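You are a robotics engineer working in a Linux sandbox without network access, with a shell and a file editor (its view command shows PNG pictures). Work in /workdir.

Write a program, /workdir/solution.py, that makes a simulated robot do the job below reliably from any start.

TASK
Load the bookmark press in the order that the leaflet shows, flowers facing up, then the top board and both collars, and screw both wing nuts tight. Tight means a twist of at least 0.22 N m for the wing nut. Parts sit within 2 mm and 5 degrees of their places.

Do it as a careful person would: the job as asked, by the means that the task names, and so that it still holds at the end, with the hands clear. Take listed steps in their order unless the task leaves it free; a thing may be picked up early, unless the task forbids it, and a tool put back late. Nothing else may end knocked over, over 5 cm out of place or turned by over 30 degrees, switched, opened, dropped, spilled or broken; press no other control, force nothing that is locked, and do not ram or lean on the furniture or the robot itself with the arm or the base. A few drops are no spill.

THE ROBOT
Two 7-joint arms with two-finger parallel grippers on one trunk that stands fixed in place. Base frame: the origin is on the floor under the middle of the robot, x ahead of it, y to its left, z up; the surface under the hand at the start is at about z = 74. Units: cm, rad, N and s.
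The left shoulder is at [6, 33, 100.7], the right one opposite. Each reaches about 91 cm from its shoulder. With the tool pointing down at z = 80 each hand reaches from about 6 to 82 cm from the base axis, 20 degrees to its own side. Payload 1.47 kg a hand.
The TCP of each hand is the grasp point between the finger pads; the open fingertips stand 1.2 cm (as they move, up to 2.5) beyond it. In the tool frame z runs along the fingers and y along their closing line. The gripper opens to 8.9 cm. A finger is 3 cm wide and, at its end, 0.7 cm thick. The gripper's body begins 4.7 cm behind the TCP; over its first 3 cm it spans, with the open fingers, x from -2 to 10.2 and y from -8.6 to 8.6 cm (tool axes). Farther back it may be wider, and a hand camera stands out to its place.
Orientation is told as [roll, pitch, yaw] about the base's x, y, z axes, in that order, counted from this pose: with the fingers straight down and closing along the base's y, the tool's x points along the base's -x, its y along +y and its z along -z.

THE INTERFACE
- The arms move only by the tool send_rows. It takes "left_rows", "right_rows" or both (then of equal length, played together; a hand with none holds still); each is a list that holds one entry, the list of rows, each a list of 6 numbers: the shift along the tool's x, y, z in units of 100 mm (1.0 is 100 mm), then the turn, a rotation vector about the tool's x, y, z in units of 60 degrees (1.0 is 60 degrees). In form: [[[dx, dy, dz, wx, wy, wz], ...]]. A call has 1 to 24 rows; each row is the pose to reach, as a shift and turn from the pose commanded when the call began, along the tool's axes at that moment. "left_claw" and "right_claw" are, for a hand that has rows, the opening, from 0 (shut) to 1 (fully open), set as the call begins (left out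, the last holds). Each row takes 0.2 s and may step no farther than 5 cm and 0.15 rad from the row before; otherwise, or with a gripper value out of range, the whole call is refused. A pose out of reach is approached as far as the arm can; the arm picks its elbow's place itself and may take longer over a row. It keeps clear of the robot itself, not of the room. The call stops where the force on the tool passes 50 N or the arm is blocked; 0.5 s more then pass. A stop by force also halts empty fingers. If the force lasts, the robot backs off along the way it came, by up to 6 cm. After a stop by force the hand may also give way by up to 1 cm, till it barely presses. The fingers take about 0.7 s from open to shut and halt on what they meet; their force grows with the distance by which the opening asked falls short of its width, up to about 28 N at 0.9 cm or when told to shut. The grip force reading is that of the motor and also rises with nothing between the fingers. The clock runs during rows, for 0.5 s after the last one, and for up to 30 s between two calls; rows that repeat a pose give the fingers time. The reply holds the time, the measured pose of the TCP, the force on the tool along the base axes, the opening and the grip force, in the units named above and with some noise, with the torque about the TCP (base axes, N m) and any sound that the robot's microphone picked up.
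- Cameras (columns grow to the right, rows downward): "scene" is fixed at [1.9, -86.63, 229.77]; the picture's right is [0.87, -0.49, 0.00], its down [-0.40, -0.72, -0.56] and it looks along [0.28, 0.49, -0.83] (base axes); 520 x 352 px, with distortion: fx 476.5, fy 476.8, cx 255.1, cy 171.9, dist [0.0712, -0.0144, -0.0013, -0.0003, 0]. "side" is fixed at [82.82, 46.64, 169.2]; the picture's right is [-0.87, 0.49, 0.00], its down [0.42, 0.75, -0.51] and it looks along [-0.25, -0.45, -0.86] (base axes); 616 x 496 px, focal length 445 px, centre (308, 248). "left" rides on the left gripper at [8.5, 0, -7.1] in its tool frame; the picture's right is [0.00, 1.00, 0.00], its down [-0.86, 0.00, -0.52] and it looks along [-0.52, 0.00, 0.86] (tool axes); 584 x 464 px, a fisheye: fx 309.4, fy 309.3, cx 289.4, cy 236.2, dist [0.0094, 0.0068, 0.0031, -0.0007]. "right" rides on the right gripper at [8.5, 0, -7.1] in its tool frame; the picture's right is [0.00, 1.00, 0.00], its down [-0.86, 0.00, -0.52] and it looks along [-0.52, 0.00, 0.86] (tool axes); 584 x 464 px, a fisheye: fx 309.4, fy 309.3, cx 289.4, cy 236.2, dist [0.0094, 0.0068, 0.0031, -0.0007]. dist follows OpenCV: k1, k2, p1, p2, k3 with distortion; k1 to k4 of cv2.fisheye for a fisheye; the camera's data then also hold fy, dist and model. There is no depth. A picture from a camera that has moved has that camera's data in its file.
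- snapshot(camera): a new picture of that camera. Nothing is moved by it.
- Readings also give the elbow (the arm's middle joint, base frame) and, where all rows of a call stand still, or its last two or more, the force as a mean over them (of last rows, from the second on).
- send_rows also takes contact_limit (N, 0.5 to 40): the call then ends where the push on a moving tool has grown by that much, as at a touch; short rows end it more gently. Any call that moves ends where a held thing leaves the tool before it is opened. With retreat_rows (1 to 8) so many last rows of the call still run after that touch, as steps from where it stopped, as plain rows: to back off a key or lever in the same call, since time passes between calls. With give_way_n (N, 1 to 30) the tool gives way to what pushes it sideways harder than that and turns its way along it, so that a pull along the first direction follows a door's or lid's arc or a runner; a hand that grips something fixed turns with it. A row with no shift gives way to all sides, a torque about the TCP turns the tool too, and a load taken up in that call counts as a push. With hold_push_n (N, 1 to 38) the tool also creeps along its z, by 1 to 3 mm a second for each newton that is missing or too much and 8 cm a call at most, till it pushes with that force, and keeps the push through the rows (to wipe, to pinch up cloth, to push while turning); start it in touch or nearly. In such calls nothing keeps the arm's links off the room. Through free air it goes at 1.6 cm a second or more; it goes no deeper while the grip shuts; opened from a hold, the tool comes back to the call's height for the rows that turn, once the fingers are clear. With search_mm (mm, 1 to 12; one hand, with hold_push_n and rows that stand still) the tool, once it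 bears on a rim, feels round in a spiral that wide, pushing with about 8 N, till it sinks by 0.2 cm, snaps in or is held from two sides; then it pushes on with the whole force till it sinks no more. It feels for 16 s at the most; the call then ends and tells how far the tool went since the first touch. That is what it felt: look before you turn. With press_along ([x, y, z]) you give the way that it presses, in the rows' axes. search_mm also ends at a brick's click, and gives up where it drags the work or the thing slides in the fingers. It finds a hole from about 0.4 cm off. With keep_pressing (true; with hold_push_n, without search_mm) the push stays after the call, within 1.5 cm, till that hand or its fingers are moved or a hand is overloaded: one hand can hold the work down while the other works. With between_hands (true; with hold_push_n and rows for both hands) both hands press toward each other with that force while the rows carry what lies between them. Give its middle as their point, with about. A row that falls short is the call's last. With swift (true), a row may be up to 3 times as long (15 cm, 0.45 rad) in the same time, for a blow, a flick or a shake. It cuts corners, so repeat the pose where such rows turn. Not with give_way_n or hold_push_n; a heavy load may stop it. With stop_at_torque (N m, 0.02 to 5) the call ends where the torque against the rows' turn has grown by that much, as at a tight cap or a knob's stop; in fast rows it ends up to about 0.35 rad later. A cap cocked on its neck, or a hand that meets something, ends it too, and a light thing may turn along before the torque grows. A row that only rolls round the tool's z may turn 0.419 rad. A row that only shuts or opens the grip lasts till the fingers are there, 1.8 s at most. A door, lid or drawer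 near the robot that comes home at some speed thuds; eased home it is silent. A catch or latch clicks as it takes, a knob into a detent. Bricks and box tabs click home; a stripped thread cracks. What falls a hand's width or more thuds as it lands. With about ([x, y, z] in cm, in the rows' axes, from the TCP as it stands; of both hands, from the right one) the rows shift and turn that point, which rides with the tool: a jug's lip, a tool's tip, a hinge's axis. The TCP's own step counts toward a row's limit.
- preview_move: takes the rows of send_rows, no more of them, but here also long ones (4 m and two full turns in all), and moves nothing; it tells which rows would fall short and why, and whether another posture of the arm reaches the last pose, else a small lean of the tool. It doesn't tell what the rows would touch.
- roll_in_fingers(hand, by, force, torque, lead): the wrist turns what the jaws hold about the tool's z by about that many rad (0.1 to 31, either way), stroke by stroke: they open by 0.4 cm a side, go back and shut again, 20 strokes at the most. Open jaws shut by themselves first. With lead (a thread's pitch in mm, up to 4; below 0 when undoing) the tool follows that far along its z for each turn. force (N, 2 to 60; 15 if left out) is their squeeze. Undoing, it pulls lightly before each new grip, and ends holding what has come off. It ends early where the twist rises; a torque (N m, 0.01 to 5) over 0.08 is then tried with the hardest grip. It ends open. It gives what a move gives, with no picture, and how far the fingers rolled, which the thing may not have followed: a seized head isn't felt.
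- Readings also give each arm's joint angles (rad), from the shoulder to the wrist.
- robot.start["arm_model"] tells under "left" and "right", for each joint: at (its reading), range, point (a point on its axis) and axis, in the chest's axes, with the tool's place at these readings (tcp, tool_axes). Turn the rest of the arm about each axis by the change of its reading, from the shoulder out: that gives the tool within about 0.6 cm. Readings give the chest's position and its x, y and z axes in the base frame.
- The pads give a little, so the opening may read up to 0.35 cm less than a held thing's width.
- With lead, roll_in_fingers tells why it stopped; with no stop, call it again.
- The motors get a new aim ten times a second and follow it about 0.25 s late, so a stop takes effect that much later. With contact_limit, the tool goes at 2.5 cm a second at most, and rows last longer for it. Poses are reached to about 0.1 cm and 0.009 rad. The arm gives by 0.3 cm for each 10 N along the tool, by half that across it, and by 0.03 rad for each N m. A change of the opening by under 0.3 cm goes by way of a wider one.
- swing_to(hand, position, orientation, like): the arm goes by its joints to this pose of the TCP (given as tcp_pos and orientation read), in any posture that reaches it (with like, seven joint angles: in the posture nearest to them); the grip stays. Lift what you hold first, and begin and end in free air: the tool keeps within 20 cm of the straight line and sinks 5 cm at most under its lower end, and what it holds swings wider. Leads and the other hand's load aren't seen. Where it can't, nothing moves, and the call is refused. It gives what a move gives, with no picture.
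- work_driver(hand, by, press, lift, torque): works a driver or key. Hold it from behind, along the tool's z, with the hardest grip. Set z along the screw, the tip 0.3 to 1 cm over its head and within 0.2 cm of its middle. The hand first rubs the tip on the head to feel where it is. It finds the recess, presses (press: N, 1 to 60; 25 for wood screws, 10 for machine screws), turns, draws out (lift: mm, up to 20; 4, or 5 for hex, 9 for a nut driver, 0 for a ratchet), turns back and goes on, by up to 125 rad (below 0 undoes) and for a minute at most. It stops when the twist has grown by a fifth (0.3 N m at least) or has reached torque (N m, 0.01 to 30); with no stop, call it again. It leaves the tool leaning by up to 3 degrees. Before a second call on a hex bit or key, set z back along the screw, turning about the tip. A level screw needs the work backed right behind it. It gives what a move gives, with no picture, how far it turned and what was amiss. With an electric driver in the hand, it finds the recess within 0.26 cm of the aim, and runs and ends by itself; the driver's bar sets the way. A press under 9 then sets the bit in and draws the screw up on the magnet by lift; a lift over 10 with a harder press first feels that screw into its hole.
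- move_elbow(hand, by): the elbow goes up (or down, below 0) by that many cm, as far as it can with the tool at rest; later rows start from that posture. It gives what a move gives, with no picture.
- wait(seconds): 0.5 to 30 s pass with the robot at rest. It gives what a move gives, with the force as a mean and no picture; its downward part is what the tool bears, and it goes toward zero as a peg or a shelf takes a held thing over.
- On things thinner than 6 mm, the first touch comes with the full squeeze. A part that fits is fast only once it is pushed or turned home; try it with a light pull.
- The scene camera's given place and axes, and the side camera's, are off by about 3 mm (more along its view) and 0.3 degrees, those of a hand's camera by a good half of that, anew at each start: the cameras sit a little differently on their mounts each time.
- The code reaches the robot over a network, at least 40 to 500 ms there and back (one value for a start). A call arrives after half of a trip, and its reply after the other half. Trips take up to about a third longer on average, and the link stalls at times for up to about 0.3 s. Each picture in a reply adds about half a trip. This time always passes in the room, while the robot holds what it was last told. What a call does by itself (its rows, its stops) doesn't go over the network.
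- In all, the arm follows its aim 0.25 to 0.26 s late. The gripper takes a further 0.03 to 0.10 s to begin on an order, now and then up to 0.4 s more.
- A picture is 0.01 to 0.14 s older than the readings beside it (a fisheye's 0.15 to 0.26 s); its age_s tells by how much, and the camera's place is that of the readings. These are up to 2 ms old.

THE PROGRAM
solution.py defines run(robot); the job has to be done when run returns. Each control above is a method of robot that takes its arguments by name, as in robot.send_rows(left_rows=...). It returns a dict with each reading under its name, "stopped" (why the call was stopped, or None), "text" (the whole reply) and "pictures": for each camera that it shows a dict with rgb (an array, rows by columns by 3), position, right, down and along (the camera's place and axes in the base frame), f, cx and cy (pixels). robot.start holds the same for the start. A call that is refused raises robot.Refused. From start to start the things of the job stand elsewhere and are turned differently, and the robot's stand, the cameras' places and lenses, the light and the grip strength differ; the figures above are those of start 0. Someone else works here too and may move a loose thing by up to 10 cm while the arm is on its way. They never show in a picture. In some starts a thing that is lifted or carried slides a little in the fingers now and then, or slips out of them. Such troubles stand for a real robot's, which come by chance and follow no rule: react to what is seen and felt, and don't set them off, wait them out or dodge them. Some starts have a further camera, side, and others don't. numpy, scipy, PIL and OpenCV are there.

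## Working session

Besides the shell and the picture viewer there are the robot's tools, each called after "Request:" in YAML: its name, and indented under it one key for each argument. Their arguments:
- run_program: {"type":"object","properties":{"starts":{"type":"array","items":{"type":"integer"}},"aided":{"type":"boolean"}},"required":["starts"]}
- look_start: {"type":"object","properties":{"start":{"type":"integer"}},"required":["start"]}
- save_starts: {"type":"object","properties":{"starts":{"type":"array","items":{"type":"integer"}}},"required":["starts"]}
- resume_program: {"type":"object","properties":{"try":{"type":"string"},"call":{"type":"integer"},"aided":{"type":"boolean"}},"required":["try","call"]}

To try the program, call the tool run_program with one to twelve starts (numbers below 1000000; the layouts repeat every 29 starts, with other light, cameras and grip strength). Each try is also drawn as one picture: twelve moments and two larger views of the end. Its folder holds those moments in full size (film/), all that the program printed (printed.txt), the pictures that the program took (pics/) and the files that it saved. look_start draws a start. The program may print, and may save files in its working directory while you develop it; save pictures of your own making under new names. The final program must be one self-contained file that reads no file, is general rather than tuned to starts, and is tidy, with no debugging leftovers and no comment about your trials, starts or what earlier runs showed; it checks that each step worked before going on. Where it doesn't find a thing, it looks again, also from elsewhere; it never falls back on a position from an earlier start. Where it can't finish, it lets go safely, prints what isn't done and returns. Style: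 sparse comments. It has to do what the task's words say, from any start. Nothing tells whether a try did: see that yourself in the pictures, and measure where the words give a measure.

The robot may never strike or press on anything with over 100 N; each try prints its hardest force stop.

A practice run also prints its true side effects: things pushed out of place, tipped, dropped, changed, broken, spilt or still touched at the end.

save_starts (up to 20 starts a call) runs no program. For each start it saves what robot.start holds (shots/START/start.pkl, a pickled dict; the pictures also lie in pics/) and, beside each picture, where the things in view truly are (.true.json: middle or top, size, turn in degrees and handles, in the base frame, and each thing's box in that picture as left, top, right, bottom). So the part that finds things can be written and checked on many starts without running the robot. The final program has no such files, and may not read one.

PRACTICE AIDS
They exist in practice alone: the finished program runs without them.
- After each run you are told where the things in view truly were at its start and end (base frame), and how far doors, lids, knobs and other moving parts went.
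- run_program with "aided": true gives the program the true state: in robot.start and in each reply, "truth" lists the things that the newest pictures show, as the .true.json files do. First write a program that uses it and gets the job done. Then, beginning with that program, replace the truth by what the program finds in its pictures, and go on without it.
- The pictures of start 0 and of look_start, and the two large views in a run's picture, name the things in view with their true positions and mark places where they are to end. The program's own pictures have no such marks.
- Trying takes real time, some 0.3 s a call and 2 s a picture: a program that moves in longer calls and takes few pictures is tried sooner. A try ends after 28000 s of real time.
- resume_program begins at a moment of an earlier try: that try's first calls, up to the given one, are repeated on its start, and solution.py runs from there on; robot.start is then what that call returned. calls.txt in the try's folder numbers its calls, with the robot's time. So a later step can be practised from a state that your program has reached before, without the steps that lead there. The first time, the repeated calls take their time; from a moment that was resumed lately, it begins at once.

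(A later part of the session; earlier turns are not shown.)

View /workdir/view/a.png

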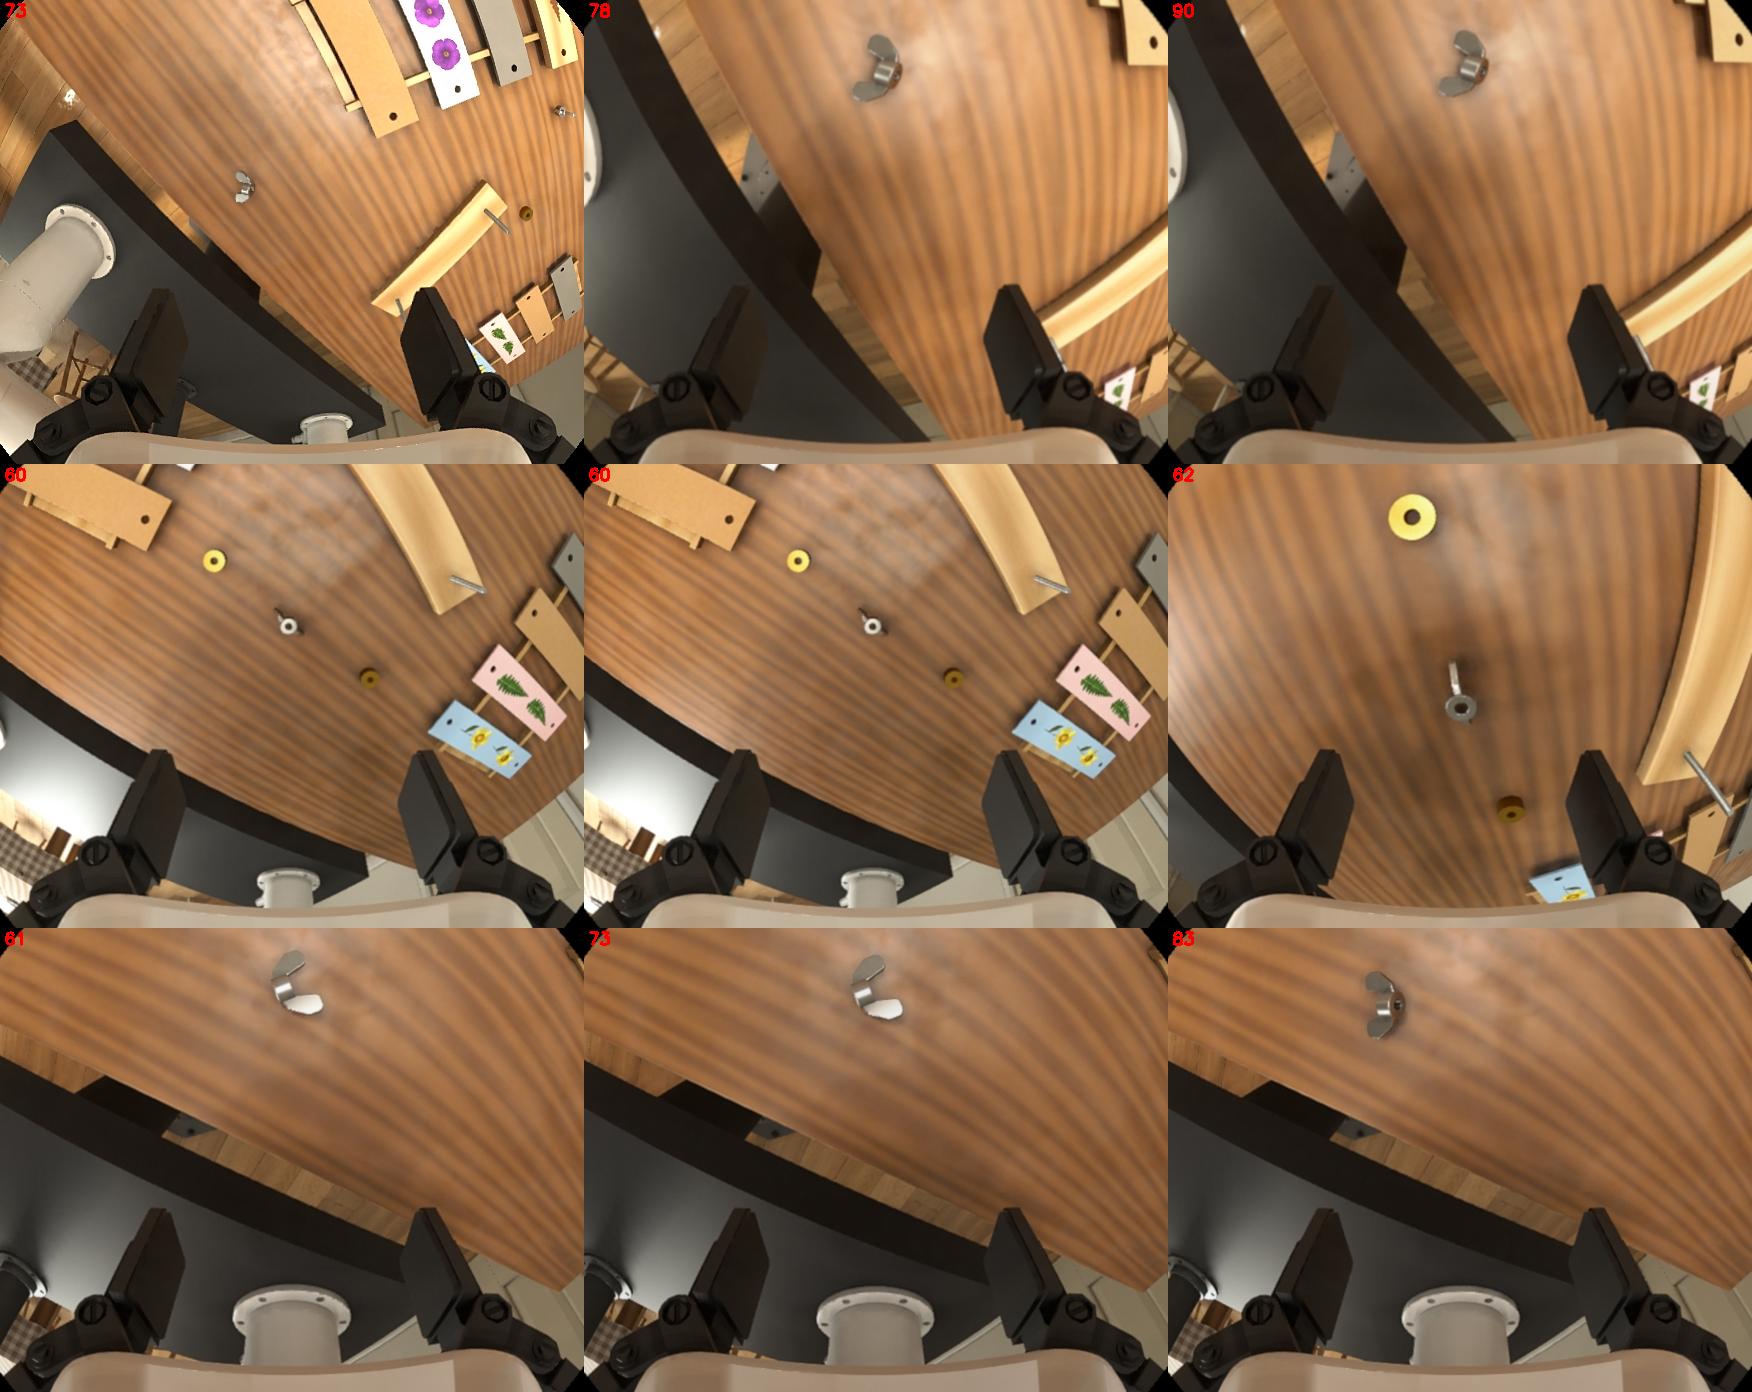

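```bash
cd /workdir && for d in runs/022_start*; do grep -E "INJECT|TRUTH" $d/log.txt | grep -A1 INJECT | grep -v '^--' | sed 's/np.float[0-9]*//g' | paste - - | sed "s/^/${d: -3} /" | cut -c1-150; done; for d in runs/022_start3{60,66,64}; do echo == $d; grep -E "INJECT|TRUTH|GOT|LOST|FAILED|overhead|fetch|restage|UNREA|drag|shove" $d/log.txt | sed 's/np.float[0-9]*//g; s/array//g' | grep -B1 -A7 "74\.[67]\]" | cut -c1-130 | head -30; done
```

```text
348 [56] INJECT nut [38. 26. 74.] h 8.206 v 2.223	[58] TRUTH [('nut', [41.3, 29.6, 75.0], 10)]
348 [69] INJECT nut [38. 24. 74.] h 9.913 v 1.060	[71] TRUTH [('nut', [31.1, 23.5, 74.6], 48)]
350 [42] INJECT nut [38.  8. 74.] h 9.273 v 2.201	[45] TRUTH [('nut', [42.5, 6.3, 75.0], 79)]
350 [56] INJECT nut [48. -2. 74.] h 8.209 v 2.217	[60] TRUTH [('nut', [48.0, -1.9, 75.0], -96)]
351 [44] INJECT nut [58. 18. 74.] h 6.122 v 1.737	[46] TRUTH [('nut', [62.7, 18.1, 75.0], -8)]
351 [57] INJECT nut [68. 22. 74.] h 6.414 v 0.148	[59] TRUTH [('nut', [62.9, 21.6, 75.0], 33)]
351 [70] INJECT nut [56. 20. 74.] h 7.490 v 0.840	[72] TRUTH [('nut', [51.1, 20.1, 75.0], -76)]
351 [83] INJECT nut [70. 22. 74.] h 6.774 v 1.271	[85] TRUTH [('nut', [73.2, 18.6, 75.0], 38)]
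352 [48] INJECT nut [48.  0. 74.] h 11.228 v 2.808	[50] TRUTH [('nut', [51.2, 1.7, 75.0], -13)]
352 [61] INJECT nut [48.  0. 74.] h 11.974 v 0.168	[63] TRUTH [('nut', [51.6, -3.5, 75.0], -19)]
352 [74] INJECT nut [64. 18. 74.] h 7.496 v 2.684	[76] TRUTH [('nut', [65.5, 21.2, 75.0], -61)]
352 [87] INJECT nut [46. -2. 74.] h 12.577 v 2.672	[90] TRUTH [('nut', [52.5, -10.9, 74.6], -93)]
353 [56] INJECT nut [ 38. -22.  74.] h 10.904 v 2.913	[58] TRUTH [('nut', [32.8, -17.9, 74.7], -129)]
353 [138] INJECT collar [62. -8. 74.] h 5.089 v 0.682	[140] TRUTH [('lar', [58.2, -10.9, 74.5], -47)]
353 [151] INJECT collar [60. -4. 74.] h 7.340 v 0.181	[153] TRUTH [('lar', [64.6, -4.1, 74.5], -69)]
353 [166] INJECT collar [ 38. -18.  74.] h 8.825 v 0.053	[168] TRUTH [('lar', [42.8, -19.3, 74.5], -13)]
356 [42] INJECT nut [ 38. -20.  74.] h 10.012 v 1.214	[44] TRUTH [('nut', [42.0, -23.0, 75.0], -16)]
356 [89] INJECT nut [ 40. -18.  74.] h 10.770 v 2.270	[91] TRUTH [('nut', [41.2, -19.0, 74.7], 154)]
356 [119] INJECT nut [ 40. -18.  74.] h 9.970 v 0.588	[121] TRUTH [('nut', [35.5, -16.2, 75.0], -111)]
356 [132] INJECT nut [ 38. -20.  74.] h 6.259 v 0.381	[134] TRUTH [('nut', [43.1, -21.8, 74.6], 124)]
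356 [198] INJECT collar [38.  8. 74.] h 11.366 v 1.550	[200] TRUTH [('lar', [33.7, 6.2, 74.5], -71)]
356 [211] INJECT collar [38.  6. 74.] h 10.298 v 2.505	[213] TRUTH [('lar', [41.2, 6.3, 74.5], -36)]
356 [224] INJECT collar [38.  6. 74.] h 6.011 v 2.199	[226] TRUTH [('lar', [37.0, 1.9, 74.5], -17)]
356 [251] INJECT nut [58. -4. 74.] h 9.717 v 1.448	[254] TRUTH [('nut', [53.9, -1.9, 75.0], 81)]
356 [265] INJECT nut [ 66. -14.  74.] h 7.683 v 0.032	[267] TRUTH [('nut', [70.8, -13.1, 75.0], 71)]
356 [278] INJECT nut [54.  2. 74.] h 8.020 v 0.674	[282] TRUTH [('nut', [54.2, -2.7, 75.0], -15)]
356 [293] INJECT nut [56. -4. 74.] h 8.036 v 1.532	[296] TRUTH [('nut', [59.6, -6.6, 75.0], -14)]
358 [44] INJECT nut [60.  2. 74.] h 8.376 v 1.204	[46] TRUTH [('nut', [64.8, 3.5, 75.0], -1)]
358 [71] INJECT nut [58.  0. 74.] h 6.295 v 2.679	[73] TRUTH [('nut', [54.6, -3.5, 75.0], -22)]
358 [84] INJECT nut [56.  0. 74.] h 8.436 v 1.428	[86] TRUTH [('nut', [52.0, 2.3, 75.0], -19)]
358 [97] INJECT nut [50. -2. 74.] h 7.439 v 1.351	[100] TRUTH [('nut', [52.2, 2.5, 75.0], -42)]
360 [46] INJECT nut [ 66. -12.  74.] h 12.168 v 1.364	[48] TRUTH [('nut', [62.2, -8.8, 75.0], 42)]
360 [59] INJECT nut [ 66. -10.  74.] h 8.107 v 1.905	[61] TRUTH [('nut', [66.4, -15.0, 75.0], 1)]
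360 [72] INJECT nut [ 66. -12.  74.] h 7.733 v 2.238	[74] TRUTH [('nut', [62.3, -14.5, 75.0], -46)]
360 [85] INJECT nut [ 66. -12.  74.] h 5.548 v 0.853	[87] TRUTH [('nut', [62.3, -9.9, 74.6], 13)]
362 [60] INJECT nut [52.  2. 74.] h 6.690 v 1.501	[62] TRUTH [('nut', [55.9, 4.7, 75.0], -104)]
362 [74] INJECT nut [38. 14. 74.] h 11.874 v 1.108	[76] TRUTH [('nut', [41.0, 17.8, 75.0], 41)]
362 [87] INJECT nut [38. 14. 74.] h 8.641 v 0.294	[89] TRUTH [('nut', [38.6, 9.2, 75.0], -13)]
362 [100] INJECT nut [38. 20. 74.] h 8.661 v 2.019	[102] TRUTH [('nut', [39.0, 16.1, 75.0], -61)]
364 [45] INJECT nut [40. -8. 74.] h 5.071 v 0.465	[48] TRUTH [('nut', [42.0, -3.4, 75.0], 75)]
364 [59] INJECT nut [ 38. -12.  74.] h 8.421 v 1.685	[62] TRUTH [('nut', [39.5, -7.7, 75.0], -12)]
364 [73] INJECT nut [ 42. -10.  74.] h 12.695 v 2.254	[75] TRUTH [('nut', [38.0, -10.1, 75.0], 51)]
364 [86] INJECT nut [40. -8. 74.] h 5.339 v 2.602	[88] TRUTH [('nut', [44.9, -8.7, 75.0], 2)]
364 [113] INJECT collar [66. -6. 74.] h 11.370 v 2.563	[115] TRUTH [('lar', [64.5, -1.7, 74.5], 156)]
364 [126] INJECT collar [64. -8. 74.] h 12.305 v 0.514	[128] TRUTH [('lar', [59.5, -10.4, 74.5], 71)]
364 [139] INJECT collar [ 38. -14.  74.] h 7.336 v 0.053	[141] TRUTH [('lar', [33.5, -15.8, 74.5], 107)]
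366 [44] INJECT nut [ 38. -14.  74.] h 5.205 v 2.733	[47] TRUTH [('nut', [41.3, -11.3, 75.0], -54)]
366 [60] INJECT nut [38. 10. 74.] h 11.587 v 1.123	[64] TRUTH [('nut', [52.4, 12.9, 74.6], 110)]
366 [86] INJECT nut [ 40. -12.  74.] h 10.382 v 1.626	[90] TRUTH [('nut', [40.3, -16.7, 75.0], 161)]
366 [101] INJECT nut [ 42. -12.  74.] h 9.867 v 0.697	[103] TRUTH [('nut', [38.8, -8.1, 75.0], -88)]
366 [129] INJECT collar [38.  8. 74.] h 12.016 v 1.451	[133] TRUTH [('lar', [43.4, 2.4, 74.5], 52)]
366 [162] INJECT collar [ 46. -12.  74.] h 8.266 v 1.973	[164] TRUTH [('lar', [51.0, -11.6, 74.5], -27)]
366 [175] INJECT collar [ 56. -10.  74.] h 5.637 v 0.404	[177] TRUTH [('lar', [58.0, -5.5, 74.5], -78)]
368 [57] INJECT nut [44. -6. 74.] h 9.790 v 1.633	[60] TRUTH [('nut', [45.8, -4.9, 75.0], 140)]
== runs/022_start360
[85] INJECT nut [ 66. -12.  74.] h 5.548 v 0.853
[87] TRUTH [('nut', [62.3, -9.9, 74.6], 13)]
[87] fetch nut [62.37  -9.995 74.   ] right False cost 0 skew 0.000 [0.093 0.    2.711]
[91] overhead [('collar', ([ 70.989, -19.024,  74.   ]), (-1.0537135940837618e-10), (0.77448857)), ('nut', ([43.847,  1.533, 74.00
[91] LOST nut [62.37  -9.995 74.   ]
[93] fetch nut [ 62.4   -10.134  74.   ] right False cost 0 skew 0.000 [0.093 0.    2.711]
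[97] overhead [('collar', ([ 70.996, -19.013,  74.   ]), (-6.249741314926304e-11), (0.7345406)), ('nut', ([43.862,  1.588, 74.001]
[97] LOST nut [ 62.4   -10.134  74.   ]
[99] fetch nut [ 62.549 -10.133  74.   ] right False cost 1 skew 0.000 [ 1.606 -0.     2.665]
== runs/022_start366
[60] INJECT nut [38. 10. 74.] h 11.587 v 1.123
[64] TRUTH [('nut', [52.4, 12.9, 74.6], 110)]
[64] drag toppled nut [52.269 12.773 74.   ] 0.000 0.000 3.000 3.927 0.000 0 0.000 left [50.147 10.651 74.   ] 0.314
[68] overhead [('toppled nut', ([52.395, 12.911, 74.   ]), (0.3141592653589793), (0.7180956))]
[73] LOST nut [50.147 10.651 74.   ]
[75] TRUTH [('nut', [50.6, 11.8, 75.0], 152)]
[75] fetch nut [50.464 11.788 74.   ] left True cost 0.000 skew 0.000 [-0.    -0.     2.727]
[82] TRUTH [('nut', [50.5, 11.7, 75.1], 152)]
[83] GOT nut 2
== runs/022_start364
```

```bash
cd /workdir; ls dev; wc -l src/*.py dev/src_v7/*.py; diff -r src dev/src_v7 | head -400
```

```text
ba0.py
build.py
cam.py
collect.py
common.py
data.py
debug.py
ed.py
kin.py
looks.py
mini.py
mont.py
plan.py
src_v7
tl.sh
x_dead.py
x_drop.py
x_flip.py
x_lean.py
x_nut1.py
x_tight.py
x_topple.py
yaw.py
   165 src/a_head.py
   517 src/b_see.py
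   284 src/c_arm.py
   891 src/d_job.py
   161 dev/src_v7/a_head.py
   483 dev/src_v7/b_see.py
   279 dev/src_v7/c_arm.py
   862 dev/src_v7/d_job.py
  3642 total
diff -r src/a_head.py dev/src_v7/a_head.py
17c17
<     "toppled collar": (1.0, 2.0, 2.0), "toppled nut": (2.2, 3.6, 1.5), "rest": (13.2, 33.0, 1.2),
---
>     "rest": (13.2, 33.0, 1.2),
151,155c151
<         return self.size[0] < 5
< 
<     @property
<     def toppled(self):
<         return self.kind.startswith("toppled")
---
>         return self.kind in ("collar", "nut")
diff -r src/b_see.py dev/src_v7/b_see.py
426,458d425
< # Half the outline of a part on its side, and the mix of log colours that sets its metal off against wood.
< SIDE_VIEWS = {
<     "toppled collar": ([(-0.5, 1), (0.5, 1)], (-1, 2, -1)),
<     "toppled nut": ([(-1.1, 0.7), (-0.7, 1.15), (0.25, 1.75), (0.9, 1.75), (1.05, 0.95), (-0.2, 0.6)], (-1, 0, 1)),
< }
< 
< 
< def stencil(half, yaw, cell, pad):
<     """Masks of what lies within that outline and of a band round it."""
<     corners = np.r_[half, np.array(half[::-1]) * [1, -1]] @ rot(0, 0, yaw)[:2, :2].T / cell + pad
<     inside = cv2.fillPoly(np.zeros((2 * pad + 1,) * 2, np.uint8), [np.int32(np.rint(16 * corners))], 1, shift=4)
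<     return inside > 0, (inside == 0) & (cv2.distanceTransform(1 - inside, cv2.DIST_L2, 3) < 0.55 / cell)
< 
< 
< def spot_toppled(view, z=TABLE, cell=0.15, pad=18):
<     """The collars and nuts that lie on their sides at that height, more or less below the camera."""
<     eye, yaws, near, found = view.camera.p, np.arange(40) * np.pi / 20, np.ones((pad + 1,) * 2), []
<     x, y = np.meshgrid(*eye[:2, None] + np.arange(0, eye[2] - z, cell) - (eye[2] - z) / 2)
<     for kind, (half, mix) in SIDE_VIEWS.items():
<         pixels = view.pixel(np.stack([x, y, 0 * x + z + SIZE[kind][2] / 2], -1))
<         metal = np.pad(np.log(view.read(view.rgb, pixels) + 10) @ np.float32(mix), pad, "edge")
<         masks = [stencil(half, yaw, cell, pad) for yaw in yaws]
<         maps = np.array([cv2.filter2D(metal, -1, np.float32(a / a.sum() - b / b.sum())) for a, b in masks])
<         best = maps.max(0)[pad:-pad, pad:-pad] * cv2.erode(view.read(view.free, pixels), near)
<         for i, j in np.argwhere((best > 0.13) & (best == cv2.dilate(best, near))):
<             turn = maps[:, i + pad, j + pad].argmax()
<             inside, band = (metal[i:i + 2 * pad + 1, j:j + 2 * pad + 1][mask] for mask in masks[turn])
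<             debug("toppled?", kind, vec(x[i, j], y[i, j], z), yaws[turn], best[i, j], np.percentile(inside, 25) - np.percentile(band, 75), np.median(inside))  #DBG
<             if np.percentile(inside, 25) > np.percentile(band, 75) + 0.08:
<                 found.append(Thing(kind, level(x[i, j], y[i, j], z, yaws[turn]), 0.7 + 0.1 * best[i, j]))
<     return found
< 
< 
460,461c427
<     apart = 2.3 if a.toppled or b.toppled else 1.5 if a.small else 3.5
<     return a.small == b.small and norm((a.pose.p - b.pose.p)[:2]) < apart
---
>     return a.small == b.small and norm((a.pose.p - b.pose.p)[:2]) < (1.5 if a.small else 3.5)
diff -r src/c_arm.py dev/src_v7/c_arm.py
245c245
<         self.cost, self.head, self.skew, self.width = cost, head, skew, across
---
>         self.cost, self.skew, self.width = cost, skew, across
253c253
<         lowest = (grid([-1.5 if lean >= 0 else 1.5], [-across / 2, across / 2], [fingertip(across)]) @ R.T)[:, 2].max()
---
>         lowest = (grid([-1.5], [-across / 2, across / 2], [fingertip(across)]) @ R.T)[:, 2].max()
268,272d267
<     elif kind == "toppled collar":
<         ways = [Grip(kind, abs(lean), head, lean, offset=0.7, depth=1.8) for head in (0, np.pi) for lean in leans]
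<     elif kind == "toppled nut":
<         ways = [Grip(kind, cost, head, lean, offset=offset, depth=1.47) for cost, head, lean, offset in
<                 ((0, 0, -0.2, 0.1), (0.5, 0, 0, 0.9), (1, np.pi, 0.95, -0.5), (2, 0, 0.35, 1.0), (2.3, 0, 0.65, 0.5))]
diff -r src/d_job.py dev/src_v7/d_job.py
57,58c57,58
<     def spot_loose(self, view, spotters=(spot_small,)):
<         """The collars and nuts that are on the table or on the top board, and not on a stud."""
---
>     def spot_loose(self, view):
>         """The collars and nuts that stand on the table or on the top board, and not on a stud."""
60c60
<         for part in (part for spot in spotters for part in spot(view)):
---
>         for part in spot_small(view):
65c65
<         for part in (part for spot in spotters if closed for part in spot(view, self.top)):
---
>         for part in spot_small(view, self.top) if closed else ():
69c69
<         return distinct(found)
---
>         return found
94c94
<         return sorted((t for t in self.loose if t.kind.endswith(kind)), key=lambda t: -t.score)
---
>         return sorted((t for t in self.loose if t.kind == kind), key=lambda t: -t.score)
184c184
<             self.notice(self.spot_loose(view, (spot_small, spot_toppled)) if small else spot_plates(view))
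---
>             self.notice(self.spot_loose(view) if small else spot_plates(view))
270c270
<                      if not thing.toppled and self.seat_for(arm, thing.kind, grip.pose.inv())), None)
---
>                      if self.seat_for(arm, thing.kind, grip.pose.inv())), None)
292,302d291
<     def sight_toppled(self, arm, thing):
<         """Only from right above can a part on its side be told from one that stands."""
<         here, z = arm.aim, thing.pose.p[2]
<         above = (pointing_down(thing.pose.p + 11 * UP, arm.bearing(here.p), lean) * Pose([-8.5, 0, 0]) for lean in (0, 0.5))
<         self.arrive(arm, max(above, key=lambda pose: min(1, arm.spare_reach(pose.p, pose.R))))
<         view = arm.look()
<         self.arrive(arm, here)
<         found = distinct(spot_small(view, z) + spot_toppled(view, z))
<         debug("overhead", [(t.kind, t.pose.p, t.pose.yaw, t.score) for t in found])  #DBG
<         return next((t for t in found if t.kind == thing.kind and same_place(t, thing)), None)
< 
305,306d293
<         if thing.toppled:
<             return self.sight_toppled(arm, thing)
369,370c356
<         period = {"collar": 1e-6, "toppled nut": 2 * np.pi}.get(thing.kind, np.pi)
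<         yaw = before.yaw + wrap(seen.pose.yaw - before.yaw, period)
---
>         yaw = before.yaw + (0 if thing.kind == "collar" else wrap(seen.pose.yaw - before.yaw, np.pi))
425,435d410
<     def stand_up(self, arm, grip, thing):
<         """Lifts a part that lay on its side, tilts the hand till it is nearly upright, and puts it down."""
<         lean = -0.35 if grip.head and thing.kind == "toppled nut" else 1.0
<         tool = pointing_down([0, 0, 0], 0, lean)
<         foot = tool.at([0, 0, fingertip(arm.opening) - 0.7]) * [1, 1, 0]
<         foot[2] = tool.at(finger_corners(arm.opening))[:, 2].min() - 0.1
<         arm.held, arm.held_width = Thing(thing.kind.split()[1], tool.inv() * level(*foot, np.pi / 2), 1), arm.opening
<         self.forget(thing)
<         arm.rise(4, stride=1.0)
<         self.restage(arm)
< 
532,540c507,511
<             if not self.grasp(arm, grip, thing):
<                 continue
<             if thing.toppled:
<                 self.stand_up(arm, grip, thing)
<                 continue
<             self.lift(arm, thing)
<             if straight and not thing.face_down:
<                 return arm
<             self.restage(self.turn_over(arm) if straight else arm)
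---
>             if self.grasp(arm, grip, thing):
>                 self.lift(arm, thing)
>                 if straight and not thing.face_down:
>                     return arm
>                 self.restage(self.turn_over(arm) if straight else arm)
```

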